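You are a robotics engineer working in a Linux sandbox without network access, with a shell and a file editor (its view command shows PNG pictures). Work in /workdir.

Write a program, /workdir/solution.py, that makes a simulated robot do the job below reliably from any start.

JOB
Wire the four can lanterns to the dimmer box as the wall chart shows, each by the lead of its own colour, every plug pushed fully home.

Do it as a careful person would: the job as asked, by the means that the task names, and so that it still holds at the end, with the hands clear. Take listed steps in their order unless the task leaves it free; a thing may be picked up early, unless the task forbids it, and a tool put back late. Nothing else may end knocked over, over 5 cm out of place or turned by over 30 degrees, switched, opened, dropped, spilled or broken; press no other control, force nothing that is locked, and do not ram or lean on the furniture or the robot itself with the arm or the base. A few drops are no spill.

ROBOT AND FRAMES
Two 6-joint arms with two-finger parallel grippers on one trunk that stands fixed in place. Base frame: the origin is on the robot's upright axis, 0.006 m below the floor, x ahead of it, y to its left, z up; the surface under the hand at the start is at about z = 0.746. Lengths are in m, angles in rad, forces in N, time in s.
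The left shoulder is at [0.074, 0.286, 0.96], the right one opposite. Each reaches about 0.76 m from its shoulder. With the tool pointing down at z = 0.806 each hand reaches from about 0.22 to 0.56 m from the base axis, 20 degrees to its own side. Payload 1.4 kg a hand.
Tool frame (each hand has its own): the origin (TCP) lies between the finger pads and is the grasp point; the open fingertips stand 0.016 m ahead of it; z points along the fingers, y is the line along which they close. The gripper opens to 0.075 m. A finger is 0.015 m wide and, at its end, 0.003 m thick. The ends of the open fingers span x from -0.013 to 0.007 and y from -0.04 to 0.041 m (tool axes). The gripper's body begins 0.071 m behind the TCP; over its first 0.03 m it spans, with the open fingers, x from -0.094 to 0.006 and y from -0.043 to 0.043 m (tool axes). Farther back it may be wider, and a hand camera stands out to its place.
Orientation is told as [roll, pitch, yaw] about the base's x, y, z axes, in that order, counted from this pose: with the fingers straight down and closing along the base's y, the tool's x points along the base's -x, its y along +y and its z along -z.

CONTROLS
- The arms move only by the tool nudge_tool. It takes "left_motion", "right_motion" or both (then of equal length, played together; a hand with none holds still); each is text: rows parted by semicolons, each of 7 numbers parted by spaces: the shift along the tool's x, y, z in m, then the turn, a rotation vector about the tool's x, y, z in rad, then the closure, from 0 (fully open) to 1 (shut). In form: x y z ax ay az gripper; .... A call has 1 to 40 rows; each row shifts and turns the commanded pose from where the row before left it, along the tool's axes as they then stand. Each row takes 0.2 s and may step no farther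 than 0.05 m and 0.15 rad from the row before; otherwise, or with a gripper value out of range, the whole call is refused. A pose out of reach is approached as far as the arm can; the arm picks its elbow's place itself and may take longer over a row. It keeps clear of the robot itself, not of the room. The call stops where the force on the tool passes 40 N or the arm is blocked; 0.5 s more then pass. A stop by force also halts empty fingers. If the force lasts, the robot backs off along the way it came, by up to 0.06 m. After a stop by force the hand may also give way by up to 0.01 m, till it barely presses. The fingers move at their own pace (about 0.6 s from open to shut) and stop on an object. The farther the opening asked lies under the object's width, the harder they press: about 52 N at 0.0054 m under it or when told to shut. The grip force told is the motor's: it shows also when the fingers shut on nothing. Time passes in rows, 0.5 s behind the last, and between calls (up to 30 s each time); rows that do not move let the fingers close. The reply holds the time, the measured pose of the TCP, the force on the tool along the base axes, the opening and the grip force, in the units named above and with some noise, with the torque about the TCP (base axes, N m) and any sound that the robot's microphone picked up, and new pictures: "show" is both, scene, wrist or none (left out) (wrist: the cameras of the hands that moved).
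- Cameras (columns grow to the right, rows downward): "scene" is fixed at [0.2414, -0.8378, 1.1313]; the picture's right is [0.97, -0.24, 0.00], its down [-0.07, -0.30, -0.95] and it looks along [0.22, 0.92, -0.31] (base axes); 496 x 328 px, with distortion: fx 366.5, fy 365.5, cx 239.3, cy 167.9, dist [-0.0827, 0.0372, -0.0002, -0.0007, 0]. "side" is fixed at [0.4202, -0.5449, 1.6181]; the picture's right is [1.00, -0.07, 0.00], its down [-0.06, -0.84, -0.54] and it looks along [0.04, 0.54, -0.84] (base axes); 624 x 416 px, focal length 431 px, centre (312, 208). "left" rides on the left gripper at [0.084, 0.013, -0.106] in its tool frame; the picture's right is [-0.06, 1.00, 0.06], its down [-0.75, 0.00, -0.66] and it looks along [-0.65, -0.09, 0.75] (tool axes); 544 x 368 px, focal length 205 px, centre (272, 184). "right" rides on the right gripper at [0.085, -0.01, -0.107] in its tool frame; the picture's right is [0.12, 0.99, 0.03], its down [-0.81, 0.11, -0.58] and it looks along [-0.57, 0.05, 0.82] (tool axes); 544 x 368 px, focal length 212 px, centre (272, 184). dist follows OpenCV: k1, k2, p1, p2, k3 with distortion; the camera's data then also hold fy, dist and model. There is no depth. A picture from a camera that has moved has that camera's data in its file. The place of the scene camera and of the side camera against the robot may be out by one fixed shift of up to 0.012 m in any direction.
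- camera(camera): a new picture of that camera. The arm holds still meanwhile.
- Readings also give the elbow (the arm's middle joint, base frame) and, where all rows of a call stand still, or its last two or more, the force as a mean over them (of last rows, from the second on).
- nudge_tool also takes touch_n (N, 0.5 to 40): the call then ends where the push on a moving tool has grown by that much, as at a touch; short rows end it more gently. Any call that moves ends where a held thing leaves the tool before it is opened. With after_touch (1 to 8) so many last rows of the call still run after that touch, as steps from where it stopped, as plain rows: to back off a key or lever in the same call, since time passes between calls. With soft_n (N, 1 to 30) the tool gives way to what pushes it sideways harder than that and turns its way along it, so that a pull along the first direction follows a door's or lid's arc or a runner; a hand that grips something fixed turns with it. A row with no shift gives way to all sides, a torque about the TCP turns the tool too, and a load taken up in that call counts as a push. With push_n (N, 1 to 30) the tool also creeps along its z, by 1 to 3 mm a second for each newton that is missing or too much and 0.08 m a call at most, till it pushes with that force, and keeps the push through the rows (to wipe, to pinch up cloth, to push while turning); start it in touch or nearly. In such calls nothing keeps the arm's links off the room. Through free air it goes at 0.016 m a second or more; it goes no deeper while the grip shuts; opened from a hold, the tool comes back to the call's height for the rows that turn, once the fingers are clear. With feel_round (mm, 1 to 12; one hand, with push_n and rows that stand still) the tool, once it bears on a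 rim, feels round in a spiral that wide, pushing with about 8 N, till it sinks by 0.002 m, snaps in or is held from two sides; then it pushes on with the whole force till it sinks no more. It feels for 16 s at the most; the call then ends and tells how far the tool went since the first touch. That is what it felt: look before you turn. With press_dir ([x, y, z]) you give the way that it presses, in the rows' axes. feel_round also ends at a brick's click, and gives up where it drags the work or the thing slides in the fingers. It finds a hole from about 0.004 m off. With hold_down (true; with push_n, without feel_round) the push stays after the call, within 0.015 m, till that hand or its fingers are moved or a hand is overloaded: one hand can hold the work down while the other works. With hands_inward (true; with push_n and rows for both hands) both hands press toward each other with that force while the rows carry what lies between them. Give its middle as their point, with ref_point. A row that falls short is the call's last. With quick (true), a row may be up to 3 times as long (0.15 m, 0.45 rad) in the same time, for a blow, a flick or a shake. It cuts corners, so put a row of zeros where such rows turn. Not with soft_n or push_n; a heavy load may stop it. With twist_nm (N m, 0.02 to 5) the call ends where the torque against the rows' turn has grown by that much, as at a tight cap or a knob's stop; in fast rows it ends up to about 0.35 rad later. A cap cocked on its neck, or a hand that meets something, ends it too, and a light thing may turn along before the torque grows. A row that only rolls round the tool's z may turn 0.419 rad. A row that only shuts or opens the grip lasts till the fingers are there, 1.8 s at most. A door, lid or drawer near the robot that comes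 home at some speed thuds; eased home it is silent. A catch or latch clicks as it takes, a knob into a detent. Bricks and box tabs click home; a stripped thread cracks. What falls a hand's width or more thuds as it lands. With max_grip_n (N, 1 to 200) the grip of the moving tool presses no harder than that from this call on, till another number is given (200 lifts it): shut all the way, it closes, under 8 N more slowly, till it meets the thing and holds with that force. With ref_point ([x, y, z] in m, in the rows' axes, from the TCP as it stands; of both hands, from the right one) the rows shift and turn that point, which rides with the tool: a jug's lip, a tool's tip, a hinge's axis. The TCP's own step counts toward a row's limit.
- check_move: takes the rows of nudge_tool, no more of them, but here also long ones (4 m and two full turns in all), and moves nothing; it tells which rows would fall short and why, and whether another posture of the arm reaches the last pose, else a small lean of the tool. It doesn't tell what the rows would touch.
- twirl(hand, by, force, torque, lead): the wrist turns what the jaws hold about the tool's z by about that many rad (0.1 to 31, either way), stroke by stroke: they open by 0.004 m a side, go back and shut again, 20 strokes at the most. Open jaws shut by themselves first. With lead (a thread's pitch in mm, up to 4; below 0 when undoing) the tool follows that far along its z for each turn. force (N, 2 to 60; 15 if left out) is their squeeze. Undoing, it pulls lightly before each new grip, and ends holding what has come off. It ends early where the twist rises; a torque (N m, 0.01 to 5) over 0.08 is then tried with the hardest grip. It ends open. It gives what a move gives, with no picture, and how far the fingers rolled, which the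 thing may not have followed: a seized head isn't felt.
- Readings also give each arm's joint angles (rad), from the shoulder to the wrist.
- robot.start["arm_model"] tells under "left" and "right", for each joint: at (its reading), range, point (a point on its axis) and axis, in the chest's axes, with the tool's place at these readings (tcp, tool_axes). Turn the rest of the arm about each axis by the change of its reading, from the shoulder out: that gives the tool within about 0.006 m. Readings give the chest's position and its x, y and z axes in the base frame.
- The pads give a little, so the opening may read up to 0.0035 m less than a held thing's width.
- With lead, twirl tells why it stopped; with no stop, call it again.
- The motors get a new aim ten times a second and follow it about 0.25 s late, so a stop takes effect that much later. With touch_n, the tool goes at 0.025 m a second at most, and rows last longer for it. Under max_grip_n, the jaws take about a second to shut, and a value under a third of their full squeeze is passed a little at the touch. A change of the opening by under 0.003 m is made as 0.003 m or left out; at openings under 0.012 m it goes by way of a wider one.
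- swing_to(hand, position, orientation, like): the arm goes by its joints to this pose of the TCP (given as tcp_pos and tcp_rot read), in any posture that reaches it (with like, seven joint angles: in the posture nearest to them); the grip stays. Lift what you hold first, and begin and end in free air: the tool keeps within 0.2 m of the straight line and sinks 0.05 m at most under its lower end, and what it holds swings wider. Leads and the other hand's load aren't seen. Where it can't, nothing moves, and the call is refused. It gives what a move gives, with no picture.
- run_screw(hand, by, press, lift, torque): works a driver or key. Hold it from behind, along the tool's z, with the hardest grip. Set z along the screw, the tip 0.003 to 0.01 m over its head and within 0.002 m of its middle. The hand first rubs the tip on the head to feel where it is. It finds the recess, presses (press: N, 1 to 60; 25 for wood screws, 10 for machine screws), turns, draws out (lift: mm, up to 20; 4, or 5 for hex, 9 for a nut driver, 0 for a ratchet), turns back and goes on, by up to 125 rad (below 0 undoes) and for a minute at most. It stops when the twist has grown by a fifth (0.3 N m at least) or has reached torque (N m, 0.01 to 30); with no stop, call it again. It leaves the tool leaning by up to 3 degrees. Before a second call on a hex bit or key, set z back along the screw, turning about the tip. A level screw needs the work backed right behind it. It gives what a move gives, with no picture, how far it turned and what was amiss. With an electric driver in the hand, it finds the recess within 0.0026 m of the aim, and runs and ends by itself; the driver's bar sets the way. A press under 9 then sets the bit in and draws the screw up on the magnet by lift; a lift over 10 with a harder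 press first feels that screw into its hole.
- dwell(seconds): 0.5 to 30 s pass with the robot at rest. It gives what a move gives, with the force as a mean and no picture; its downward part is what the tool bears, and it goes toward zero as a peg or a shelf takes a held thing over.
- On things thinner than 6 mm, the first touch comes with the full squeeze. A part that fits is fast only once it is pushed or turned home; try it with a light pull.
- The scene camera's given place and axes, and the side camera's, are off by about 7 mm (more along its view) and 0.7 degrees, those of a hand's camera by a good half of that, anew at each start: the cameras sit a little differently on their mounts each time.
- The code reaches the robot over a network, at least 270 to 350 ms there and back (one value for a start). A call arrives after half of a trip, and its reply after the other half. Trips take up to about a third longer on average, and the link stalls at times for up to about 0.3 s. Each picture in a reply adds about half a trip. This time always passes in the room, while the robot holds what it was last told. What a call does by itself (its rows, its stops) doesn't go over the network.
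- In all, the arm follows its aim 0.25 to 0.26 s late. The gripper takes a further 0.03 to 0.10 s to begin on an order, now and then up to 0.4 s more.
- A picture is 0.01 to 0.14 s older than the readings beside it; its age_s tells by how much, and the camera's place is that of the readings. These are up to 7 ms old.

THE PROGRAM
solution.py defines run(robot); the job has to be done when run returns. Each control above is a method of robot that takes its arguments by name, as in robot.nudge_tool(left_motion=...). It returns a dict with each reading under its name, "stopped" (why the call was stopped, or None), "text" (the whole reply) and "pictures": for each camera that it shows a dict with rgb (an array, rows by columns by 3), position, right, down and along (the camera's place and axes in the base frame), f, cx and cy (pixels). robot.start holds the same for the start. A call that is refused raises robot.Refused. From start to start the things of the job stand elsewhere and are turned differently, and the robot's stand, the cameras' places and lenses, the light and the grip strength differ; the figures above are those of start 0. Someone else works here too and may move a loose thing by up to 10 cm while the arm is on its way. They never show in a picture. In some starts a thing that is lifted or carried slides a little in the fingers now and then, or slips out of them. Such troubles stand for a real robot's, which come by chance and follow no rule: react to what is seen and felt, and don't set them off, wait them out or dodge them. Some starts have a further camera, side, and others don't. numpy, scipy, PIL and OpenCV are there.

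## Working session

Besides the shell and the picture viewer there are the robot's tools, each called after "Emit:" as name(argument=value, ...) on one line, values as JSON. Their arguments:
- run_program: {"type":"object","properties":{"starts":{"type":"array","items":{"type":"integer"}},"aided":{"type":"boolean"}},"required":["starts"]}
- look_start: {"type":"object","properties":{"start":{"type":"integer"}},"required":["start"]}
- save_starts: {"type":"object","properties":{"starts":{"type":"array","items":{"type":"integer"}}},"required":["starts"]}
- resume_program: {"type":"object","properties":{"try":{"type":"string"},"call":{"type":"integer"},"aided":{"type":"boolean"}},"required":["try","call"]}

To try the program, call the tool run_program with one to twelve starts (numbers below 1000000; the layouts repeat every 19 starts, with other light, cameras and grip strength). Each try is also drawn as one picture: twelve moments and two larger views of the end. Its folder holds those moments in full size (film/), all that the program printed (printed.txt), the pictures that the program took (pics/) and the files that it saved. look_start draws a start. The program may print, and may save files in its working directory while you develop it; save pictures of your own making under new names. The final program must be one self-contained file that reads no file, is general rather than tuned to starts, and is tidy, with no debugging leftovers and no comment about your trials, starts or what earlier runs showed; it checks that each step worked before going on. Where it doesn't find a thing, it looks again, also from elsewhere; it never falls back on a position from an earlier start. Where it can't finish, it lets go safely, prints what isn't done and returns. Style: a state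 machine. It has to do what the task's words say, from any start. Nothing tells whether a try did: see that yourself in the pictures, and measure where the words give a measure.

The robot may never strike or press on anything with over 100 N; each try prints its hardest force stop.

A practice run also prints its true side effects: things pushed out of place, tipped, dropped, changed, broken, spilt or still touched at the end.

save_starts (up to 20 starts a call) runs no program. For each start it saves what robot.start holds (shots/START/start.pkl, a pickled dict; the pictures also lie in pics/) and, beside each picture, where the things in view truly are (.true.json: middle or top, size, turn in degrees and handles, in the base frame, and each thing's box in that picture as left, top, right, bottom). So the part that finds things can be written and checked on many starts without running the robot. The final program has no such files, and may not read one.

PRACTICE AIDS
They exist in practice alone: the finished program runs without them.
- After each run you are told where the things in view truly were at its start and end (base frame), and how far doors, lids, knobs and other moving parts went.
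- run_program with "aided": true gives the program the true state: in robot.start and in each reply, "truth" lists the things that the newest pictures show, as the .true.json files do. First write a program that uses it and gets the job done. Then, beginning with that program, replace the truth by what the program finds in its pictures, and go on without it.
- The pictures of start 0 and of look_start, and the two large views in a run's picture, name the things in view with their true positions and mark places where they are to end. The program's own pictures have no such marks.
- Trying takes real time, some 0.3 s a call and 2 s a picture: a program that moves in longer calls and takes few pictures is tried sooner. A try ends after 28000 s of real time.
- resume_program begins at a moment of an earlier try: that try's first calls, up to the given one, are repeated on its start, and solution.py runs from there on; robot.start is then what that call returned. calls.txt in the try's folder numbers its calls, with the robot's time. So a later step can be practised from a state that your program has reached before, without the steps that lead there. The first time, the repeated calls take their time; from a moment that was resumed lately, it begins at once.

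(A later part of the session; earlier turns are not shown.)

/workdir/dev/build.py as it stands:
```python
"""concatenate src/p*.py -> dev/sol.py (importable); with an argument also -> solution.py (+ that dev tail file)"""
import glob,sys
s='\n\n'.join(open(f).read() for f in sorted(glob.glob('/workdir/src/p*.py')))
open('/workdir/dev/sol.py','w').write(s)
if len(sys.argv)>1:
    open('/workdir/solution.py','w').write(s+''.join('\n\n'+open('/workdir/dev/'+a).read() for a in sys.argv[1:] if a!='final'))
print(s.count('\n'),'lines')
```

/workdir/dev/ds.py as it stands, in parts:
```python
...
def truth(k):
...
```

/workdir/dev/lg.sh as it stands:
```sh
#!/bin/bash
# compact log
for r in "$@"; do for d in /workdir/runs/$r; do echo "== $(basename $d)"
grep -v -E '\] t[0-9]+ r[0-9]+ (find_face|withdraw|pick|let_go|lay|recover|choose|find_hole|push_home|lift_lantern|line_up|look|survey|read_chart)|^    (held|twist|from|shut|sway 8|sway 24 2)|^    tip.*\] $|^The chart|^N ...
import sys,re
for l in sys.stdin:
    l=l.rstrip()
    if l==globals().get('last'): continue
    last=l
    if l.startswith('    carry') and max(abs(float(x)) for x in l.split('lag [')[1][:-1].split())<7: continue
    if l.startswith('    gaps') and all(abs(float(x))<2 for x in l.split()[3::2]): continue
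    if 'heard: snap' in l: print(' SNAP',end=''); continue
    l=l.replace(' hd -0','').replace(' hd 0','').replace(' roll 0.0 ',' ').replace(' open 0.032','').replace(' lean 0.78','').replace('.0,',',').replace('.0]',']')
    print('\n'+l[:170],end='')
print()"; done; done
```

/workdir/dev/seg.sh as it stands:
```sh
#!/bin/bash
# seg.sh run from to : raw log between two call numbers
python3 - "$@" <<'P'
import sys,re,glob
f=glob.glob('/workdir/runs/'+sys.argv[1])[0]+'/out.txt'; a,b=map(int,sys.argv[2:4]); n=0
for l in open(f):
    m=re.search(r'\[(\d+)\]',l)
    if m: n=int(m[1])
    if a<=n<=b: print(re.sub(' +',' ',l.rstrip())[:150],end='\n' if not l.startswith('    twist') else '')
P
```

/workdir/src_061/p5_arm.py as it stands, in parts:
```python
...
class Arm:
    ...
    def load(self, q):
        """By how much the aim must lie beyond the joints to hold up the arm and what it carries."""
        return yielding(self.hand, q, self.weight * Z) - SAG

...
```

Emit:
run_program(starts=[954,955,968,962,953,950,951,959,961,963,964,967], aided=true)

```text
start 954: the program ran to its end; ended at 1628 s after 626 calls; force stops 0; side effects: none; picture: runs/061_start954/film.png
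truly, at the start (base frame, m): green lead middle [0.356, -0.007, 0.745]; green plug middle [0.336, 0.206, 0.748], turned -68.0 degrees; green plug middle [0.397, -0.213, 0.748], turned -41.0 degrees; red lead middle [0.406, -0.07, 0.745]; red plug middle [0.493, 0.126, 0.748], turned -138.0 degrees; red plug middle [0.319, -0.274, 0.748], turned -87.0 degrees; blue lead middle [0.471, -0.007, 0.744]; blue plug middle [0.442, 0.221, 0.748], turned 169.0 degrees; blue plug middle [0.5, -0.234, 0.748], turned -84.0 degrees; yellow lead middle [0.486, -0.195, 0.744]; yellow plug middle [0.532, 0.029, 0.748], turned 73.0 degrees; yellow plug middle [0.442, -0.421, 0.748], turned 177.0 degrees; dimmer box middle [0.528, -0.107, 0.782], turned -100.0 degrees; green can lantern middle [0.602, -0.301, 0.823], turned -92.0 degrees; blue can lantern middle [0.535, -0.443, 0.823], turned -101.0 degrees; red can lantern middle [0.599, 0.177, 0.823], turned -96.0 degrees
truly, at the end (base frame, m): green lead middle [0.457, -0.175, 0.761]; green plug middle [0.554, -0.059, 0.779], turned -18.0 degrees; green plug middle [0.548, -0.299, 0.779], turned 164.0 degrees; red lead middle [0.449, 0.05, 0.757]; red plug middle [0.548, 0.179, 0.779], turned 84.0 degrees; red plug middle [0.548, -0.094, 0.779], turned 133.0 degrees; blue lead middle [0.435, -0.258, 0.756]; blue plug middle [0.542, -0.129, 0.779], turned -20.0 degrees; blue plug middle [0.482, -0.433, 0.779], turned 142.0 degrees; yellow lead middle [0.483, -0.095, 0.757]; yellow plug middle [0.605, 0.033, 0.779], turned -97.0 degrees; yellow plug middle [0.536, -0.165, 0.779], turned 80.0 degrees; blue can lantern middle [0.535, -0.443, 0.823], turned -101.0 degrees; green can lantern middle [0.602, -0.301, 0.823],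 turned -93.0 degrees; red can lantern middle [0.602, 0.175, 0.823], turned -94.0 degrees
seated 8 errands 12 setbacks 0

start 955: the program ran to its end; ended at 3391 s after 1227 calls; force stops 0; side effects: none; picture: runs/061_start955/film.png
truly, at the start (base frame, m): green lead middle [0.233, -0.012, 0.749]; green plug middle [0.251, 0.195, 0.753], turned -71.0 degrees; green plug middle [0.263, -0.228, 0.753], turned 82.0 degrees; red lead middle [0.336, -0.114, 0.749]; red plug middle [0.292, 0.093, 0.753], turned -71.0 degrees; red plug middle [0.325, -0.324, 0.753], turned -124.0 degrees; blue lead middle [0.465, 0.033, 0.749]; blue plug middle [0.449, 0.262, 0.753], turned 95.0 degrees; blue plug middle [0.48, -0.196, 0.753], turned 89.0 degrees; yellow lead middle [0.402, -0.2, 0.749]; yellow plug middle [0.412, 0.011, 0.753], turned 177.0 degrees; yellow plug middle [0.503, -0.386, 0.753], turned 51.0 degrees; yellow can lantern middle [0.472, 0.16, 0.831], turned -85.0 degrees; dimmer box middle [0.514, -0.042, 0.785], turned -86.0 degrees; blue can lantern middle [0.521, -0.285, 0.829], turned -32.0 degrees; red can lantern middle [0.613, 0.106, 0.829], turned -47.0 degrees
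truly, at the end (base frame, m): green lead middle [0.453, -0.09, 0.765]; green plug middle [0.501, 0.017, 0.784], turned -57.0 degrees; green plug middle [0.614, -0.186, 0.783], turned 162.0 degrees; red lead middle [0.416, -0.025, 0.758]; red plug middle [0.278, 0.087, 0.753], turned 48.0 degrees; red plug middle [0.497, -0.019, 0.784], turned 127.0 degrees; blue lead middle [0.457, -0.226, 0.759]; blue plug middle [0.494, -0.055, 0.785], turned -123.0 degrees; blue plug middle [0.539, -0.36, 0.784], turned 176.0 degrees; yellow lead middle [0.384, 0.028, 0.762]; yellow plug middle [0.485, 0.153, 0.784], turned -6.0 degrees; yellow plug middle [0.491, -0.091, 0.784], turned 129.0 degrees; blue can lantern middle [0.568, -0.313, 0.829], turned -31.0 degrees; yellow can lantern middle [0.539, 0.163, 0.829], turned -79.0 degrees; red can lantern middle [0.617, 0.238, 0.829], turned -93.0 degrees
seated 7 errands 26 setbacks 0

start 968: the program ran to its end; ended at 1859 s after 726 calls; force stops 0; side effects: none; picture: runs/061_start968/film.png
truly, at the start (base frame, m): green lead middle [0.297, -0.048, 0.734]; green plug middle [0.327, 0.172, 0.737], turned -35.0 degrees; green plug middle [0.247, -0.247, 0.737], turned 163.0 degrees; red lead middle [0.312, -0.172, 0.734]; red plug middle [0.397, -0.015, 0.737], turned 154.0 degrees; red plug middle [0.304, -0.391, 0.737], turned -28.0 degrees; blue lead middle [0.401, -0.072, 0.734]; blue plug middle [0.377, 0.119, 0.737], turned -120.0 degrees; blue plug middle [0.396, -0.279, 0.737], turned -26.0 degrees; yellow lead middle [0.48, -0.096, 0.734]; yellow plug middle [0.539, 0.118, 0.737], turned -119.0 degrees; yellow plug middle [0.42, -0.313, 0.737], turned -52.0 degrees; blue can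 lantern middle [0.542, -0.277, 0.812], turned -74.0 degrees; dimmer box middle [0.51, -0.106, 0.77], turned -100.0 degrees; yellow can lantern middle [0.569, 0.04, 0.812], turned -98.0 degrees; green can lantern middle [0.637, -0.151, 0.812], turned -23.0 degrees
truly, at the end (base frame, m): green lead middle [0.421, -0.03, 0.751]; green plug middle [0.419, 0.099, 0.768], turned -4.0 degrees; green plug middle [0.517, -0.04, 0.768], turned 110.0 degrees; red lead middle [0.495, -0.208, 0.774]; red plug middle [0.505, -0.073, 0.768], turned -65.0 degrees; red plug middle [0.633, -0.329, 0.769], turned -88.0 degrees; blue lead middle [0.429, -0.148, 0.746]; blue plug middle [0.492, -0.105, 0.768], turned -2.0 degrees; blue plug middle [0.491, -0.292, 0.768], turned 137.0 degrees; yellow lead middle [0.406, 0.004, 0.753]; yellow plug middle [0.527, 0.045, 0.767], turned 67.0 degrees; yellow plug middle [0.479, -0.138, 0.768], turned 120.0 degrees; blue can lantern middle [0.542, -0.278, 0.812], turned -74.0 degrees; green can lantern middle [0.441, 0.148, 0.812], turned -24.0 degrees; red can lantern middle [0.686, -0.328, 0.812], turned -88.0 degrees
seated 8 errands 15 setbacks 2

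start 962: the program ran to its end; ended at 1743 s after 703 calls; force stops 0; side effects: none; picture: runs/061_start962/film.png
truly, at the start (base frame, m): green lead middle [0.221, -0.106, 0.744]; green plug middle [0.24, 0.112, 0.747], turned -99.0 degrees; green plug middle [0.23, -0.319, 0.747], turned -72.0 degrees; red lead middle [0.27, -0.166, 0.744]; red plug middle [0.304, 0.051, 0.747], turned -72.0 degrees; red plug middle [0.342, -0.373, 0.747], turned -70.0 degrees; blue lead middle [0.393, 0.09, 0.744]; blue plug middle [0.364, 0.299, 0.747], turned -67.0 degrees; blue plug middle [0.354, -0.112, 0.747], turned -75.0 degrees; yellow lead middle [0.417, -0.011, 0.745]; yellow plug middle [0.417, 0.206, 0.748], turned -111.0 degrees; yellow plug middle [0.395, -0.223, 0.747], turned -151.0 degrees; yellow can lantern middle [0.497, 0.096, 0.827], turned -79.0 degrees; green can lantern middle [0.508, -0.263, 0.827], turned -78.0 degrees; dimmer box middle [0.558, -0.101, 0.781], turned -51.0 degrees; red can lantern middle [0.642, 0.119, 0.827], turned -105.0 degrees
truly, at the end (base frame, m): green lead middle [0.376, -0.241, 0.757]; green plug middle [0.473, -0.095, 0.78], turned -4.0 degrees; green plug middle [0.488, -0.318, 0.78], turned 163.0 degrees; red lead middle [0.451, 0.012, 0.779]; red plug middle [0.587, 0.134, 0.781], turned -105.0 degrees; red plug middle [0.496, -0.125, 0.781], turned 159.0 degrees; blue lead middle [0.467, -0.288, 0.768]; blue plug middle [0.52, -0.155, 0.781], turned -71.0 degrees; blue plug middle [0.605, -0.356, 0.78], turned 119.0 degrees; yellow lead middle [0.411, -0.115, 0.757]; yellow plug middle [0.444, 0.047, 0.78], turned -32.0 degrees; yellow plug middle [0.543, -0.184, 0.781], turned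 130.0 degrees; green can lantern middle [0.544, -0.304, 0.827], turned -75.0 degrees; blue can lantern middle [0.655, -0.328, 0.827], turned -61.0 degrees
seated 8 errands 15 setbacks 0

start 953: the program ran to its end; ended at 1630 s after 669 calls; force stops 0; side effects: none; picture: runs/061_start953/film.png
truly, at the start (base frame, m): green lead middle [0.206, -0.007, 0.738]; green plug middle [0.319, 0.179, 0.742], turned -64.0 degrees; green plug middle [0.202, -0.216, 0.742], turned -108.0 degrees; red lead middle [0.326, -0.125, 0.738]; red plug middle [0.318, 0.08, 0.742], turned -58.0 degrees; red plug middle [0.226, -0.309, 0.742], turned -90.0 degrees; blue lead middle [0.357, -0.004, 0.738]; blue plug middle [0.344, 0.222, 0.742], turned -136.0 degrees; blue plug middle [0.335, -0.232, 0.742], turned 4.0 degrees; yellow lead middle [0.36, -0.12, 0.738]; yellow plug middle [0.381, 0.108, 0.742], turned 159.0 degrees; yellow plug middle [0.333, -0.347, 0.742], turned -16.0 degrees; green can lantern middle [0.455, -0.264, 0.816], turned -67.0 degrees; yellow can lantern middle [0.499, 0.02, 0.816], turned -92.0 degrees; blue can lantern middle [0.42, -0.467, 0.816], turned -151.0 degrees; red can lantern middle [0.491, 0.195, 0.816], turned -113.0 degrees
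truly, at the end (base frame, m): green lead middle [0.362, -0.168, 0.753]; green plug middle [0.486, -0.081, 0.773], turned -60.0 degrees; green plug middle [0.415, -0.293, 0.773], turned 153.0 degrees; red lead middle [0.401, 0.04, 0.76]; red plug middle [0.442, 0.215, 0.772], turned 67.0 degrees; red plug middle [0.489, -0.116, 0.773], turned 95.0 degrees; blue lead middle [0.4, -0.228, 0.754]; blue plug middle [0.491, -0.151, 0.772], turned -36.0 degrees; blue plug middle [0.403, -0.433, 0.772], turned -152.0 degrees; yellow lead middle [0.377, -0.108, 0.747]; yellow plug middle [0.446, 0.021, 0.772], turned -19.0 degrees; yellow plug middle [0.494, -0.186, 0.773], turned 94.0 degrees; blue can lantern middle [0.429, -0.48, 0.816], turned -150.0 degrees; green can lantern middle [0.462, -0.268, 0.816], turned -62.0 degrees; red can lantern middle [0.492, 0.194, 0.816], turned -113.0 degrees; dimmer box middle [0.549, -0.129, 0.773], turned -86.0 degrees
seated 8 errands 13 setbacks 1

start 950: the program ran to its end; ended at 1414 s after 570 calls; force stops 0; side effects: none; picture: runs/061_start950/film.png
truly, at the start (base frame, m): green lead middle [0.277, -0.073, 0.748]; green plug middle [0.262, 0.149, 0.752], turned -49.0 degrees; green plug middle [0.297, -0.294, 0.752], turned -118.0 degrees; red lead middle [0.292, 0.013, 0.75]; red plug middle [0.349, 0.225, 0.752], turned -158.0 degrees; red plug middle [0.368, -0.16, 0.752], turned 8.0 degrees; blue lead middle [0.484, 0.119, 0.748]; blue plug middle [0.502, 0.337, 0.752], turned -23.0 degrees; blue plug middle [0.438, -0.106, 0.752], turned 141.0 degrees; yellow lead middle [0.401, -0.141, 0.748]; yellow plug middle [0.326, 0.062, 0.752], turned -39.0 degrees; yellow plug middle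 [0.475, -0.346, 0.752], turned -41.0 degrees; red can lantern middle [0.428, 0.224, 0.832], turned -77.0 degrees; yellow can lantern middle [0.543, 0.134, 0.832], turned -65.0 degrees; dimmer box middle [0.538, -0.063, 0.785], turned -66.0 degrees; green can lantern middle [0.592, -0.215, 0.832], turned -52.0 degrees
truly, at the end (base frame, m): green lead middle [0.41, -0.195, 0.762]; green plug middle [0.458, -0.036, 0.785], turned -42.0 degrees; green plug middle [0.548, -0.25, 0.784], turned -166.0 degrees; red lead middle [0.348, 0.034, 0.76]; red plug middle [0.39, 0.22, 0.785], turned 4.0 degrees; red plug middle [0.473, -0.07, 0.785], turned 176.0 degrees; blue lead middle [0.451, -0.175, 0.763]; blue plug middle [0.487, -0.104, 0.786], turned -130.0 degrees; blue plug middle [0.56, -0.332, 0.785], turned 96.0 degrees; yellow lead middle [0.429, -0.089, 0.767]; yellow plug middle [0.524, 0.081, 0.785], turned -38.0 degrees; yellow plug middle [0.502, -0.139, 0.785], turned 150.0 degrees; red can lantern middle [0.435, 0.255, 0.832], turned -52.0 degrees; blue can lantern middle [0.597, -0.375, 0.832], turned -140.0 degrees; green can lantern middle [0.592, -0.215, 0.832], turned -52.0 degrees; yellow can lantern middle [0.56, 0.124, 0.832], turned -40.0 degrees
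seated 8 errands 11 setbacks 0

start 951: the program ran to its end; ended at 1810 s after 742 calls; force stops 0; side effects: none; picture: runs/061_start951/film.png
truly, at the start (base frame, m): green lead middle [0.257, 0.048, 0.751]; green plug middle [0.324, 0.247, 0.754], turned -136.0 degrees; green plug middle [0.299, -0.153, 0.754], turned -46.0 degrees; red lead middle [0.48, 0.104, 0.753]; red plug middle [0.431, 0.297, 0.754], turned -90.0 degrees; red plug middle [0.479, -0.11, 0.755], turned -100.0 degrees; blue lead middle [0.466, 0.157, 0.753]; blue plug middle [0.47, 0.371, 0.754], turned 11.0 degrees; blue plug middle [0.38, -0.045, 0.754], turned 160.0 degrees; yellow lead middle [0.449, -0.015, 0.752]; yellow plug middle [0.49, 0.21, 0.755], turned -109.0 degrees; yellow plug middle [0.428, -0.244, 0.754], turned 13.0 degrees; yellow can lantern middle [0.55, 0.232, 0.831], turned -75.0 degrees; dimmer box middle [0.551, 0.04, 0.787], turned -108.0 degrees; blue can lantern middle [0.611, -0.256, 0.831], turned -126.0 degrees; red can lantern middle [0.665, 0.286, 0.831], turned -43.0 degrees
truly, at the end (base frame, m): green lead middle [0.479, 0.003, 0.765]; green plug middle [0.516, 0.142, 0.786], turned 53.0 degrees; green plug middle [0.613, -0.123, 0.786], turned 88.0 degrees; red lead middle [0.494, 0.17, 0.776]; red plug middle [0.61, 0.311, 0.787], turned -67.0 degrees; red plug middle [0.495, 0.114, 0.786], turned -128.0 degrees; blue lead middle [0.477, -0.026, 0.77]; blue plug middle [0.472, 0.085, 0.786], turned -80.0 degrees; blue plug middle [0.566, -0.224, 0.786], turned -126.0 degrees; yellow lead middle [0.425, 0.122, 0.766]; yellow plug middle [0.522, 0.191, 0.786], turned -75.0 degrees; yellow plug middle [0.45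, 0.056, 0.786], turned 60.0 degrees; blue can lantern middle [0.611, -0.256, 0.831], turned -126.0 degrees; yellow can lantern middle [0.575, 0.206, 0.831], turned -75.0 degrees; red can lantern middle [0.66, 0.333, 0.831], turned -67.0 degrees
seated 8 errands 15 setbacks 2

start 959: the program ran to its end; ended at 1322 s after 503 calls; force stops 0; side effects: none; picture: runs/061_start959/film.png
truly, at the start (base frame, m): green lead middle [0.397, 0.18, 0.739]; green plug middle [0.349, 0.398, 0.743], turned -66.0 degrees; green plug middle [0.489, -0.016, 0.743], turned -105.0 degrees; red lead middle [0.37, -0.127, 0.74]; red plug middle [0.291, 0.089, 0.743], turned -49.0 degrees; red plug middle [0.435, -0.347, 0.743], turned 136.0 degrees; blue lead middle [0.318, 0.064, 0.74]; blue plug middle [0.277, 0.279, 0.743], turned -72.0 degrees; blue plug middle [0.272, -0.154, 0.743], turned -136.0 degrees; yellow lead middle [0.372, -0.021, 0.741]; yellow plug middle [0.419, 0.182, 0.743], turned -151.0 degrees; yellow plug middle [0.361, -0.243, 0.743], turned -91.0 degrees; red can lantern middle [0.458, 0.257, 0.82], turned -53.0 degrees; yellow can lantern middle [0.581, 0.171, 0.82], turned -110.0 degrees; green can lantern middle [0.538, -0.156, 0.82], turned -96.0 degrees; dimmer box middle [0.571, 0.003, 0.775], turned -98.0 degrees
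truly, at the end (base frame, m): green lead middle [0.394, -0.02, 0.752]; green plug middle [0.519, 0.066, 0.775], turned -25.0 degrees; green plug middle [0.484, -0.15, 0.775], turned 120.0 degrees; red lead middle [0.364, 0.125, 0.754]; red plug middle [0.419, 0.272, 0.775], turned 123.0 degrees; red plug middle [0.513, 0.03, 0.775], turned 141.0 degrees; blue lead middle [0.42, -0.152, 0.756]; blue plug middle [0.508, -0.006, 0.775], turned -16.0 degrees; blue plug middle [0.514, -0.301, 0.774], turned 170.0 degrees; yellow lead middle [0.41, 0.084, 0.752]; yellow plug middle [0.528, 0.189, 0.775], turned 65.0 degrees; yellow plug middle [0.503, -0.041, 0.775], turned 151.0 degrees; red can lantern middle [0.463, 0.305, 0.82], turned -53.0 degrees; blue can lantern middle [0.568, -0.294, 0.82], turned -82.0 degrees; green can lantern middle [0.538, -0.156, 0.82], turned -96.0 degrees; yellow can lantern middle [0.58, 0.171, 0.82], turned -109.0 degrees
seated 8 errands 9 setbacks 0

start 961: the program ran to its end; ended at 1431 s after 574 calls; force stops 0; side effects: none; picture: runs/061_start961/film.png
truly, at the start (base frame, m): green lead middle [0.288, 0.159, 0.748]; green plug middle [0.405, 0.346, 0.751], turned -137.0 degrees; green plug middle [0.22, -0.054, 0.751], turned -100.0 degrees; red lead middle [0.313, -0.053, 0.748]; red plug middle [0.359, 0.173, 0.751], turned -40.0 degrees; red plug middle [0.268, -0.279, 0.751], turned -55.0 degrees; blue lead middle [0.398, 0.051, 0.748]; blue plug middle [0.448, 0.271, 0.751], turned -100.0 degrees; blue plug middle [0.388, -0.155, 0.751], turned -102.0 degrees; yellow lead middle [0.43, -0.126, 0.748]; yellow plug middle [0.435, 0.104, 0.751], turned -112.0 degrees; yellow plug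 middle [0.425, -0.356, 0.751], turned -105.0 degrees; green can lantern middle [0.503, -0.148, 0.83], turned -99.0 degrees; red can lantern middle [0.504, 0.323, 0.83], turned -117.0 degrees; dimmer box middle [0.517, 0.018, 0.784], turned -96.0 degrees; yellow can lantern middle [0.595, 0.229, 0.83], turned -126.0 degrees
truly, at the end (base frame, m): green lead middle [0.364, -0.022, 0.762]; green plug middle [0.462, 0.08, 0.784], turned -36.0 degrees; green plug middle [0.482, -0.146, 0.783], turned 130.0 degrees; red lead middle [0.372, 0.209, 0.76]; red plug middle [0.454, 0.348, 0.784], turned -74.0 degrees; red plug middle [0.458, 0.044, 0.784], turned 140.0 degrees; blue lead middle [0.394, -0.168, 0.76]; blue plug middle [0.453, 0.007, 0.784], turned 2.0 degrees; blue plug middle [0.461, -0.318, 0.784], turned 137.0 degrees; yellow lead middle [0.415, 0.092, 0.759]; yellow plug middle [0.539, 0.213, 0.784], turned -58.0 degrees; yellow plug middle [0.449, -0.03, 0.785], turned 52.0 degrees; red can lantern middle [0.504, 0.323, 0.83], turned -117.0 degrees; blue can lantern middle [0.501, -0.279, 0.83], turned -45.0 degrees; yellow can lantern middle [0.594, 0.202, 0.83], turned -101.0 degrees; green can lantern middle [0.538, -0.154, 0.83], turned -98.0 degrees
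seated 8 errands 11 setbacks 0

start 963: the program ran to its end; ended at 1784 s after 705 calls; force stops 0; side effects: none; picture: runs/061_start963/film.png
truly, at the start (base frame, m): green lead middle [0.335, 0.11, 0.746]; green plug middle [0.367, 0.317, 0.748], turned -12.0 degrees; green plug middle [0.31, -0.085, 0.748], turned -101.0 degrees; red lead middle [0.379, -0.015, 0.745]; red plug middle [0.309, 0.186, 0.748], turned -33.0 degrees; red plug middle [0.328, -0.226, 0.748], turned -99.0 degrees; blue lead middle [0.396, -0.034, 0.746]; blue plug middle [0.405, 0.187, 0.748], turned -143.0 degrees; blue plug middle [0.433, -0.246, 0.748], turned -51.0 degrees; yellow lead middle [0.399, -0.136, 0.744]; yellow plug middle [0.436, 0.092, 0.748], turned -142.0 degrees; yellow plug middle [0.362, -0.363, 0.748], turned -105.0 degrees; green can lantern middle [0.51, -0.187, 0.829], turned -116.0 degrees; yellow can lantern middle [0.556, 0.116, 0.829], turned -89.0 degrees; red can lantern middle [0.51, 0.295, 0.829], turned -33.0 degrees; blue can lantern middle [0.528, -0.387, 0.829], turned -121.0 degrees
truly, at the end (base frame, m): green lead middle [0.433, -0.017, 0.757]; green plug middle [0.589, 0.017, 0.781], turned 57.0 degrees; green plug middle [0.459, -0.161, 0.781], turned 120.0 degrees; red lead middle [0.44, 0.067, 0.761]; red plug middle [0.479, 0.247, 0.782], turned -1.0 degrees; red plug middle [0.576, -0.019, 0.781], turned 112.0 degrees; blue lead middle [0.431, -0.138, 0.758]; blue plug middle [0.563, -0.054, 0.781], turned -22.0 degrees; blue plug middle [0.471, -0.315, 0.782], turned 117.0 degrees; yellow lead middle [0.413, 0.008, 0.757]; yellow plug middle [0.498, 0.115, 0.781], turned 14.0 degrees; yellow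 plug middle [0.549, -0.089, 0.782], turned 121.0 degrees; blue can lantern middle [0.52, -0.344, 0.829], turned -120.0 degrees; red can lantern middle [0.51, 0.295, 0.829], turned -32.0 degrees; green can lantern middle [0.51, -0.187, 0.829], turned -117.0 degrees; yellow can lantern middle [0.555, 0.116, 0.829], turned -88.0 degrees
seated 8 errands 13 setbacks 3

start 964: the program ran to its end; ended at 1616 s after 626 calls; force stops 0; side effects: none; picture: runs/061_start964/film.png
truly, at the start (base frame, m): green lead middle [0.239, -0.019, 0.744]; green plug middle [0.257, 0.198, 0.748], turned -139.0 degrees; green plug middle [0.288, -0.228, 0.748], turned -46.0 degrees; red lead middle [0.377, -0.225, 0.744]; red plug middle [0.423, -0.001, 0.748], turned -98.0 degrees; red plug middle [0.311, -0.441, 0.748], turned -74.0 degrees; blue lead middle [0.371, -0.035, 0.744]; blue plug middle [0.321, 0.174, 0.748], turned -101.0 degrees; blue plug middle [0.34, -0.247, 0.748], turned -136.0 degrees; yellow lead middle [0.407, -0.13, 0.744]; yellow plug middle [0.419, 0.1, 0.748], turned -77.0 degrees; yellow plug middle [0.396, -0.36, 0.748], turned 108.0 degrees; red can lantern middle [0.474, 0.215, 0.828], turned -74.0 degrees; dimmer box middle [0.543, -0.083, 0.781], turned -48.0 degrees; yellow can lantern middle [0.551, 0.1, 0.828], turned -98.0 degrees; green can lantern middle [0.552, -0.281, 0.828], turned -120.0 degrees
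truly, at the end (base frame, m): green lead middle [0.385, -0.168, 0.755]; green plug middle [0.458, -0.083, 0.781], turned 6.0 degrees; green plug middle [0.502, -0.253, 0.781], turned 152.0 degrees; red lead middle [0.376, 0.027, 0.765]; red plug middle [0.418, 0.2, 0.781], turned -89.0 degrees; red plug middle [0.483, -0.111, 0.781], turned 150.0 degrees; blue lead middle [0.415, -0.231, 0.761]; blue plug middle [0.509, -0.14, 0.781], turned 142.0 degrees; blue plug middle [0.484, -0.39, 0.781], turned 102.0 degrees; yellow lead middle [0.442, -0.063, 0.756]; yellow plug middle [0.494, 0.108, 0.781], turned 81.0 degrees; yellow plug middle [0.534, -0.168, 0.781], turned 131.0 degrees; blue can lantern middle [0.539, -0.405, 0.828], turned -105.0 degrees; red can lantern middle [0.474, 0.215, 0.828], turned -75.0 degrees; green can lantern middle [0.552, -0.281, 0.828], turned -120.0 degrees
seated 8 errands 10 setbacks 2

start 967: the program ran to its end; ended at 1263 s after 500 calls; force stops 0; side effects: none; picture: runs/061_start967/film.png
truly, at the start (base frame, m): green lead middle [0.23, -0.043, 0.743]; green plug middle [0.294, 0.13, 0.746], turned -86.0 degrees; green plug middle [0.309, -0.226, 0.746], turned -108.0 degrees; red lead middle [0.371, -0.186, 0.743]; red plug middle [0.392, 0.042, 0.746], turned -68.0 degrees; red plug middle [0.4, -0.393, 0.746], turned -93.0 degrees; blue lead middle [0.362, -0.056, 0.743]; blue plug middle [0.312, 0.16, 0.746], turned -127.0 degrees; blue plug middle [0.326, -0.275, 0.746], turned -79.0 degrees; yellow lead middle [0.421, -0.189, 0.743]; yellow plug middle [0.449, 0.032, 0.746], turned -58.0 degrees; yellow plug middle [0.465, -0.409, 0.746], turned 11.0 degrees; green can lantern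 middle [0.524, -0.225, 0.821], turned -148.0 degrees; yellow can lantern middle [0.553, 0.084, 0.821], turned -85.0 degrees; dimmer box middle [0.576, -0.082, 0.778], turned -57.0 degrees; blue can lantern middle [0.609, -0.365, 0.821], turned -140.0 degrees
truly, at the end (base frame, m): green lead middle [0.436, -0.124, 0.759]; green plug middle [0.498, -0.071, 0.777], turned -7.0 degrees; green plug middle [0.546, -0.231, 0.777], turned 111.0 degrees; red lead middle [0.467, 0.034, 0.767]; red plug middle [0.554, 0.208, 0.778], turned -76.0 degrees; red plug middle [0.517, -0.101, 0.777], turned 172.0 degrees; blue lead middle [0.483, -0.17, 0.768]; blue plug middle [0.537, -0.131, 0.778], turned 130.0 degrees; blue plug middle [0.574, -0.324, 0.777], turned 40.0 degrees; yellow lead middle [0.437, -0.077, 0.755]; yellow plug middle [0.5, 0.078, 0.777], turned -44.0 degrees; yellow plug middle [0.557, -0.16, 0.778], turned 125.0 degrees; blue can lantern middle [0.608, -0.365, 0.821], turned -140.0 degrees; green can lantern middle [0.598, -0.24, 0.821], turned -100.0 degrees; red can lantern middle [0.607, 0.203, 0.821], turned -96.0 degrees
seated 8 errands 9 setbacks 0
```

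```bash
cd /workdir; python3 dev/build.py final; cd dev; bash lg.sh 061_start955 | grep -v '^    gaps.*[^f]$' | cut -c1-150; grep -c "back_off" ../runs/061*/out.txt | cut -c18- | tr '\n' ' '; grep -c "sway 24 1.5" ../runs/061*/out.txt | cut -c18- | tr '\n' ' '; python3 judge.py '061*' | cut -c1-200
```

```text
2310 lines
== 061_start955

 => 58 left red lantern [613 139] 46 -> ([613, 269], -2) cost 13.79 lean 0.80 hd -30 open 0.075
 => 84 right green lantern [ 666 -121] -53 -> ([681, -166], -5) cost 5.91 lean 1.15 hd 60 open 0.075
    update 1 ['green [6.1 3.6] 0']
    update 6 ['green [ -4.4 -15.5] 1'] False
 => 124 left yellow lantern [469 185] 8 -> ([514, 185], 8) cost 2.36 lean 0.80 hd -60 open 0.075
 => 150 right blue lantern [ 541 -252] 60 -> ([571, -282], 60) cost 1.16 lean 0.80 hd -105 open 0.075
    update 6 ['blue [-4.6  9.6] -1'] True
 => 176 left dimmer box [522 -12] 7 -> ([559, -7], 7) cost -0.88 lean 0.88 open 0.075
[176] t473 r470 shove_box
    update 6 ['box [10.8  3.5] -0'] True
 => 201 right yellow plug [418  33] 84 -> yL cost 0.56 roll 0.25
    update 6 ['yellow [21.9  3.8] 8'] False
 => 266 left yellow plug [481 179] 14 -> yL cost 0.23 lean 0.86 open 0.022
[266] t724 r754 regrip SNAP
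 => 299 right yellow plug [ 462 -189] -68 -> yB cost 0.38
 => 365 left yellow plug [480 -72] 7 -> yB cost 0.23 lean 0.86 open 0.022
[365] t1000 r1107 regrip SNAP
 => 400 right green plug [249 209] 124 -> gB cost 1.07
 => 468 left green plug [477  38] 6 -> gB cost 0.23 lean 0.86 open 0.022
[468] t1285 r1471 regrip
    update 6 ['box [ 7.2 -1.6] -5'] True
 => 517 right green plug [489  43] 1 -> gB cost 0.38 lean 0.86 open 0.022
[517] t1428 r1640 regrip
 => 567 left green plug [501  47] -2 -> gB cost 0.73 lean 0.86 open 0.022
[567] t1576 r1820 regrip SNAP
 => 599 right red plug [ 348 -303] -65 -> rB cost 1.16
 => 666 left red plug [502  11] -2 -> rB cost 0.23 lean 0.86 open 0.022
[666] t1849 r2235 regrip SNAP
 => 699 right blue plug [ 496 -165] -87 -> bL cost 1.35 open 0.034 skew [0.  0.  0.4]
    update 6 ['blue [ 6.8 12.5] -0'] True
 => 773 right blue plug [ 549 -308] 61 -> bL cost 0.38 lean 0.86 open 0.022
[773] t2134 r2626 regrip
    update 6 ['blue [ 8.4 11.3] 0'] True
 => 824 right blue plug [ 562 -292] 61 -> bL cost 0.88 lean 0.86 open 0.022
[824] t2278 r2771 regrip SNAP
 => 859 right blue lantern [ 592 -239] 62 -> ([592, -284], 62) cost 1.73 lean 0.80 hd -105 open 0.075
    update 6 ['blue [-9.  11.9] -1'] True
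 => 885 right blue plug [436  11] 85 -> bB cost 0.43 open 0.021
 => 952 left blue plug [497 -25] -2 -> bB cost 0.23 lean 0.86 open 0.022
[952] t2617 r3238 regrip SNAP
 => 987 right green plug [ 284 -220] -70 -> gL cost 0.73 open 0.034 skew [0.  0.  0.2]
    update 6 ['green [ 9.6 -2.9] 4'] True
 => 1051 right green plug [ 641 -179] -1 -> gL cost 0.38 lean 0.86 open 0.022
[1051] t2886 r3630 regrip
 => 1102 right green lantern [ 708 -180] -1 -> ([678, -150], -1) cost 1.69 lean 1.00 open 0.075
    update 1 ['green [6.  2.3] 1']
    carry [1110] lag [ 2.7  1.2 11.6]
    update 6 ['green [-15.3   0.4] -0'] False
 => 1142 right green plug [ 613 -149] -2 -> gL cost 0.88 lean 0.86 open 0.022
[1142] t3155 r3942 regrip
    update 6 ['green [11.1  0.9] -1'] True
 => 1192 right green plug [ 628 -149] -1 -> gL cost 1.41 open 0.022
[1192] t3307 r4122 regrip SNAP
[1225] t3388 r4204 finish
950/out.txt:0 951/out.txt:0 953/out.txt:0 954/out.txt:0 955/out.txt:0 959/out.txt:0 961/out.txt:1 962/out.txt:0 963/out.txt:0 964/out.txt:0 967/out.txt:0 968/out.txt:0 950/out.txt:0 951/out.txt:0 953/out.txt:0 954/out.txt:0 955/out.txt:0 959/out.txt:2 961/out.txt:2 962/out.txt:0 963/out.txt:2 964/out.txt:2 967/out.txt:0 968/out.txt:0 950  gB 0.2/0.5 rL 0.9/0.3 bL 0.6/1.0 yL -0.0/-1.1 rB -0.3/0.8 bB 0.1/0.5 yB -0.1/-0.1 gL 0.1/0.3 ['red 32/25', 'yellow 20/25']
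951  yB 0.4/-0.3 gB -0.5/-0.3 yL 0.6/0.1 gL 1.0/0.5 rB -0.6/0.4 rL 0.1/2.1 bB 0.3/0.2 bL 0.7/0.1 ['yellow 36/0', 'red 47/-24', 'green 48/-2']
953  gB -0.1/0.8 bB -0.2/0.7 yB -0.7/0.7 yL 0.2/0.8 rB -0.6/0.8 rL 1.4/1.3 bL 0.9/0.5 gL 0.4/0.6 []
954  gB 0.8/1.0 gL 0.5/-0.2 yB 0.2/0.6 yL 1.0/1.8 rL 0.7/0.4 bL 0.4/1.2 bB 0.5/1.2 rB 0.7/1.3 ['yellow 104/-2', 'dimmer 79/0']
955  yL 0.4/0.1 yB 0.0/1.8 gB -0.5/1.6 rB 0.3/2.0 bL 0.8/0.5 bB 0.2/1.6 gL 0.7/0.6(t94) ['blue 55/1', 'yellow 67/6', 'dimmer 43/-9', 'red 132/-46', 'green 37/52']
959  gL 0.2/0.9 gB -0.9/0.7 yL 0.9/0.4 yB 0.0/0.8 rL 0.9/0.1 rB -0.0/1.0 bB -0.1/1.0 bL 0.3/-0.4 ['red 48/0']
961  bB 0.6/1.8 yL 0.6/0.3 bL 0.4/0.8 gB 0.6/1.0 rL 0.4/1.0 rB 0.2/1.1 yB 0.1/1.1 gL 1.1/0.7 ['yellow 27/25', 'green 36/1']
962  gB 0.3/0.5 gL 1.3/1.8 rB 0.6/0.9 yB -0.1/0.7 bB 0.2/1.0 bL 0.9/0.2 yL -0.5/1.1 rL 0.6/1.2 ['green 55/3', 'yellow 39/-1', 'blue 34/24']
963  yL 0.2/1.1 yB -0.1/1.8 bL 0.2/2.1 rL 0.4/3.2 rB -0.2/2.1 bB -0.6/2.0 gL 0.5/2.2 gB 0.6/1.0 ['blue 44/1']
964  gB -0.1/0.7 gL 0.5/-0.8 bB 0.1/0.3 yB 0.3/0.0 bL 0.2/2.1 yL 0.8/0.5 rB 0.0/1.0 rL 1.2/2.2 []
967  gL -0.4/0.9 gB -0.6/0.0 yL 0.2/0.7 bB 0.6/0.5 rB 0.4/0.2 rL 0.1/0.9 yB 0.2/0.2 bL 0.1/0.8 ['green 76/48']
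968  rB -0.6/0.9 gL 0.9/0.6 rL 0.2/0.5 gB 0.0/1.3 bL 0.1/0.6 yB 0.4/0.9 bB 0.1/0.4 yL 0.6/1.7 ['green 358/-1', 'red 302/1', 'dimmer 44/-11']
```

```bash
cd /workdir/dev; bash seg.sh 061_start955 315 385 | cut -c1-140 | grep -v "held\|withdraw\|choose\|let_go\|look"; bash seg.sh 061_start955 415 585 | cut -c1-140 | grep -v "held\|withdraw\|choose\|let_go\|look"
```

```text
 from [-4.8 0.7 6.8]
[316] t841 r901 find_face
 sway 8 2.3 [2.2 2.2 8.6]
[318] t846 r910 find_hole
 sway 24 2.3 [3.8 0.6 0.5]
 tip [319] [3.8 0.6 0.5]
 twist [4.5 3.5] d [ 1.1 -0.1 0.2] F [0.2 2.7 1.4] tip [320] [4.9 0.6 0.7]
[320] t859 r935 push_home
 twist [6. 7.] d [ 0.6 -0.6 -0.4] F [-1.2 2.7 4.6] tip [321] [ 5.5 -0.1 0.2]
 twist [8. 7.5] d [ 1.2 -0.1 0.2] F [-3.8 3.6 4.6] tip [322] [ 6.7 -0.1 0.4]
 twist [10. 8.5] d [1.6 0.2 0.1] F [-5.4 4.3 6.2] tip [323] [8.3 0.1 0.5]
 twist [12. 9.5] d [ 0.3 0. -0.1] F [-7. 3.3 7.3] tip [324] [8.5 0.1 0.5]
 twist [14. 12.] d [ 0.1 -0.3 -0.2] F [-7.2 3.9 8.9] tip [325] [ 8.7 -0.2 0.3]
 twist [16. 16.] d [-0.3 -0.5 -0.9] F [-8.9 3.9 12.8] tip [326] [ 8.3 -0.7 -0.6]
 twist [18. 19.] d [ 0.1 -0.2 -0.6] F [-12.4 3.4 16.4] tip [327] [ 8.4 -1. -1.2]
 gaps 6 yL 0.9 yB 3.1
 gaps 12 yL 0.3 yB 2.4
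 => 365 left yellow plug [480 -72] 7 -> yB cost 0.23 lean 0.86 hd -0 roll 0.0 open 0.022
[365] t1000 r1107 regrip
 shut [370] [-0.3] w 0.011
[370] t1013 r1116 push_home
 twist [6. 7.] d [ 1.6 1.7 -1.6] F [-8.9 5.8 6.3] tip [371] [ 8. 1.6 -3.5]
 ! 372 heard: snap
 twist [8. 7.5] d [ 2.1 0.6 -0.2] F [-10.7 6.4 7. ] tip [372] [10.1 2.2 -3.6]
 twist [10. 8.5] d [ 6.2 -2.4 -0.4] F [-10.2 5.7 8.3] tip [373] [16.4 -0.2 -4. ]
 from [-6.1 -1.1 4.4]
[418] t1125 r1255 find_face
 sway 8 2.3 [ 2.6 -0.6 8.1]
[420] t1130 r1265 find_hole
 sway 24 2.3 [3.4 0.5 0.3]
 tip [421] [3.4 0.5 0.3]
 twist [4.5 3.5] d [ 1.2 -0.5 -0. ] F [-0.3 2.7 3.2] tip [422] [ 4.6 -0.1 0.3]
[422] t1143 r1288 push_home
 twist [6. 7.] d [-0. -0.5 -0.6] F [-3.2 4. 6. ] tip [423] [ 4.6 -0.5 -0.3]
 twist [8. 7.5] d [ 0.3 -0. 0.3] F [-4.1 4.5 5. ] tip [424] [ 4.8 -0.6 0. ]
 twist [10. 8.5] d [1.6 0.2 0.2] F [-4.4 5.6 5.7] tip [425] [ 6.4 -0.4 0.2]
 twist [12. 9.5] d [ 4.2 1.1 -0. ] F [-3.4 5. 4.8] tip [426] [10.6 0.7 0.2]
 twist [14. 12.] d [5.6 1.1 0.1] F [-5.8 5.4 7.2] tip [427] [16.2 1.8 0.3]
 twist [16. 16.] d [ 0.3 -0.1 -2.5] F [-10.8 4.8 13.2] tip [428] [16.6 1.7 -2.3]
 twist [18. 19.] d [ 0.4 -0.7 -0.6] F [-12.4 5.1 15.2] tip [429] [16.9 1. -2.8]
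 gaps 6 yL 0.3 yB 1.1 gB 5.9
 gaps 12 yL 0.0 yB 0.2 gB 5.3
 => 468 left green plug [477 38] 6 -> gB cost 0.23 lean 0.86 hd -0 roll 0.0 open 0.022
[468] t1285 r1471 regrip
 shut [473] [-0.9] w 0.011
[473] t1298 r1480 push_home
 twist [6. 7.] d [ 0.2 1.4 -1.4] F [-8.2 3.4 8.2] tip [474] [-0.4 2.8 -2.4]
 twist [8. 7.5] d [ 1. 0.5 -0.1] F [-10.3 3.6 10.1] tip [475] [ 0.6 3.3 -2.5]
 twist [10. 8.5] d [1. 0.1 0. ] F [-12.1 4. 10.6] tip [476] [ 1.6 3.4 -2.5]
 twist [12. 9.5] d [ 5.3 1.2 -1.7] F [-11.4 4.5 8.4] tip [477] [ 6.9 4.6 -4.2]
 twist [14. 12.] d [ 8.1 1.4 -2.7] F [-10.8 4. 7.9] tip [478] [14.9 6. -6.9]
 update 6 ['box [ 7.2 -1.6] -5'] True
 gaps 6 yL 0.5 yB 1.5 gB 6.6
 gaps 12 yL 0.2 yB 0.4 gB 6.0
 => 517 right green plug [489 43] 1 -> gB cost 0.38 lean 0.86 hd -0 roll 0.0 open 0.022
[517] t1428 r1640 regrip
 shut [522] [0.] w 0.011
[522] t1440 r1650 push_home
 twist [6. 7.] d [ 1.5 -0.8 0. ] F [-2.7 4.2 5.3] tip [523] [ 2.5 0.5 -3.8]
 twist [8. 7.5] d [ 1.8 -0.2 0.1] F [-2.1 4.4 4.2] tip [524] [ 4.3 0.3 -3.7]
 twist [10. 8.5] d [ 1.6 -0.2 0.1] F [-4.4 4.9 5.8] tip [525] [ 5.9 0.1 -3.6]
 twist [12. 9.5] d [ 5.4 1.5 -0. ] F [-5. 7. 4.9] tip [526] [11.4 1.6 -3.6]
 twist [14. 12.] d [ 4.3 0.6 -0.1] F [-5.8 6.2 7.2] tip [527] [15.7 2.3 -3.7]
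 gaps 6 yL 0.2 yB 1.4 gB 2.1
 gaps 12 yL 0.1 yB 0.3 gB 1.5
 => 567 left green plug [501 47] -2 -> gB cost 0.73 lean 0.86 hd -0 roll 0.0 open 0.022
[567] t1576 r1820 regrip
 shut [572] [0.1] w 0.0108
[572] t1589 r1831 push_home
 ! 573 heard: snap
 twist [6. 7.] d [ 1. 0.7 -1. ] F [-7.8 4.6 7.8] tip [573] [ 6.5 0.4 -1.6]
 twist [8. 7.5] d [0.7 0.3 0.6] F [-10.1 3.3 8.7] tip [574] [ 7.2 0.7 -1.1]
 gaps 6 yL 0.6 yB 0.9 gB 0.8
```

```bash
cd /workdir/dev; cat > t_snap.py <<'P'
"""at which onward push the plugs snapped, for each run"""
import glob,re,sys
for d in sorted(sum((glob.glob('/workdir/runs/'+a) for a in sys.argv[1:]),[])):
    o=[]; snap=False; cur=None
    for l in open(d+'/out.txt'):
        if l.rstrip().endswith(('find_hole','regrip')): cur='r' if 'regrip' in l else ''; snap=False; last=None
        if 'heard: snap' in l: snap=True
        m=re.match(r'    twist \[ *([\d.]+)',l)
        if m and cur is not None:
            last=m[1].rstrip('.')
            if snap: o.append(cur+last); cur=None
        if l.rstrip().endswith('let_go') and cur is not None: o.append(f'{cur}X{last}'); cur=None
    print(d[-3:],' '.join(o),end=' | ')
P
python3 t_snap.py '05[125]_*' '061*'
```

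```text
380 6 8 10 8 8 8 8 XNone 10 | 383 12 8 10 10 12 10 XNone 18 12 | 384 10 10 12 12 12 10 12 X12 r6 | 385 10 10 10 6 6 10 8 10 | 386 10 10 6 8 10 8 8 X18 8 | 389 12 10 10 12 10 12 8 8 | 393 6 8 10 10 8 12 6 6 | 394 10 8 8 8 10 10 12 6 | 395 6 6 10 10 12 6 8 10 | 396 6 6 10 10 10 10 12 10 | 397 12 10 10 12 8 10 6 8 | 398 8 10 8 8 10 6 12 8 | 570 10 6 6 8 8 6 10 10 | 571 12 10 6 8 12 16 12 8 | 572 10 8 12 12 14 12 6 8 | 573 8 10 10 6 10 12 12 6 | 574 12 10 12 14 6 8 8 | 576 8 10 12 8 6 8 10 6 | 577 10 10 10 12 10 8 8 X4.5 X8 | 578 8 8 12 12 14 10 8 8 | 580 6 8 8 10 10 8 8 6 | 581 14 10 12 10 10 10 8 X4.5 10 | 582 X18 r6 12 10 12 10 10 12 | 588 10 X4.5 10 12 14 10 8 8 XNone X4.5 10 | 762 8 6 16 12 X14 rX18 10 12 10 8 | 763 10 10 8 8 8 12 14 6 | 764 10 8 8 10 12 X4.5 X4.5 X4.5 | 765 12 8 8 6 10 10 XNone 10 8 | 766 6 6 8 10 8 6 8 8 | 767 6 12 12 12 12 16 14 8 | 768 8 8 6 6 12 14 10 10 | 770 8 10 8 8 12 12 14 6 | 772 12 8 10 6 12 10 12 6 | 775 8 10 10 12 8 6 10 8 | 776 10 8 8 14 8 10 12 8 | 778 10 12 10 12 10 10 12 12 | 950 10 8 10 12 6 12 6 10 | 951 6 6 10 10 10 10 6 8 | 953 10 8 8 8 8 10 6 8 | 954 6 6 12 8 8 8 8 10 | 955 X8 r8 X18 r8 X18 rX14 rX14 r6 X18 r8 X12 rX12 r8 X18 r12 X10 rX18 rX16 r8 | 959 10 10 10 10 12 10 14 10 | 961 12 6 10 12 10 10 12 10 | 962 8 X10 r8 8 12 10 8 10 6 | 963 8 10 12 8 10 10 8 10 | 964 8 8 8 6 6 10 8 8 | 967 8 8 10 10 8 8 6 10 | 968 8 8 12 X16 r6 10 8 10 10 | 
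```

```bash
cd /workdir/dev; python3 - <<'P'
import glob,re,pickle,numpy as np
O=[]
for d in sorted(glob.glob('/workdir/runs/05[125]_*')+glob.glob('/workdir/runs/061*')):
    T=pickle.load(open(d+'/truth.pkl','rb')); cur=None; held=None
    for l in open(d+'/out.txt'):
        if l.startswith(' => '): e=l.split(); el=l
        m=re.match(r'    held \[(\d+)\] (\S+) (\S+)',l)
        if m: held=int(m[1]),float(m[2]),float(m[3])
        if l.rstrip().endswith('find_hole'): cur=held; snap=False; last=0
        if 'heard: snap' in l: snap=True
        m=re.match(r'    twist \[ *([\d.]+)',l)
        if m: last=float(m[1])
        if cur and (m and snap or l.rstrip().endswith('let_go')):
            box='B' in re.search(r'-> [rygb]([LB])',el)[1]
            H=[t for k in sorted(T) if k<=cur[0] for t in T[k] if t['name'].startswith('dimmer' if box else e[3]+' can')][-1]
            P=[t for t in T[cur[0]] if t['name']==e[3]+' plug']
            if P and last>5:
                p=min(P,key=lambda t:np.linalg.norm(np.subtract(t['centre'],H['centre'])))
                O.append((d[-3:],e[2][0],box,p['tilt'],cur[1],cur[2],last if snap else 20,float(re.search(r'roll (\S+)',el)[1])))
            cur=None
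print(p)
A=np.array([o[2:] for o in O],float)
for k,nm,edges in ((1,'tilt',[80,86.5,87.5,88.5,89.5,90.5,91.5,92.5,93.5,100]),(2,'rise',[-9,-3,-2,-1,0,1,2,9]),(3,'pitch',[-30,-4,-2,0,2,4,30]),(5,'roll',[-1,-.1,.1,1])):
    print(nm,' | '.join(f'{a}..{b}: n{m.sum()} {A[m,4].mean():.1f}' for a,b in zip(edges,edges[1:]) for m in [(A[:,k]>a)&(A[:,k]<=b)] if m.any()))
print([o for o in O if o[6]>=16])
P
grep -n "line_up" ../runs/061_start955/out.txt | head -3
```

```text
{'name': 'yellow plug', 'centre': [0.498, 0.049, 0.775], 'size': [0.011, 0.011, 0.044], 'yaw': 77.0, 'tilt': 91, 'foot_top_z': [0.767, 0.782]}
tilt 80..86.5: n10 11.6 | 86.5..87.5: n2 8.0 | 87.5..88.5: n5 13.2 | 88.5..89.5: n22 9.0 | 89.5..90.5: n95 9.6 | 90.5..91.5: n119 9.6 | 91.5..92.5: n99 9.7 | 92.5..93.5: n23 10.9 | 93.5..100: n4 9.5
rise -9..-3: n8 11.0 | -3..-2: n25 12.1 | -2..-1: n133 9.7 | -1..0: n176 9.3 | 0..1: n27 9.9 | 1..2: n8 11.5 | 2..9: n3 14.0
pitch -30..-4: n7 12.0 | -4..-2: n17 10.8 | -2..0: n96 9.8 | 0..2: n174 9.7 | 2..4: n83 9.4 | 4..30: n3 12.7
roll -1..-0.1: n31 8.8 | -0.1..0.1: n301 9.9 | 0.1..1: n48 9.6
[('383', 'r', False, 90, 0.0, 0.0, 18.0, 0.0), ('384', 'r', False, 85, -0.4, 6.3, 20, 0.0), ('386', 'r', True, 64, 5.2, -2.3, 20, -0.25), ('571', 'l', True, 93, 0.0, 2.3, 16.0, 0.0), ('577', 'l', False, 93, 1.0, -7.4, 20, 0.0), ('582', 'r', True, 88, -3.0, -1.1, 20, 0.0), ('762', 'l', True, 91, 0.4, 2.9, 16.0, 0.0), ('762', 'r', False, 92, -0.2, -1.1, 20, 0.25), ('767', 'l', True, 82, -2.6, -1.7, 16.0, 0.0), ('955', 'r', False, 90, -2.2, -0.6, 20, 0.25), ('955', 'r', True, 92, -1.8, 0.6, 20, 0.0), ('955', 'r', True, 91, -2.6, 0.6, 20, 0.0), ('955', 'r', True, 92, -1.6, 1.7, 20, 0.0), ('955', 'r', False, 91, -2.4, 1.1, 20, 0.0), ('955', 'r', True, 91, -1.2, -1.1, 20, 0.0), ('955', 'r',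 False, 90, -2.6, 1.1, 20, 0.0), ('962', 'r', False, 91, -2.4, 0.6, 20, 0.0), ('968', 'l', True, 88, -2.6, -2.9, 20, 0.0)]
57:[208] t555 r547 line_up
102:[306] t824 r864 line_up
156:[407] t1106 r1219 line_up
```

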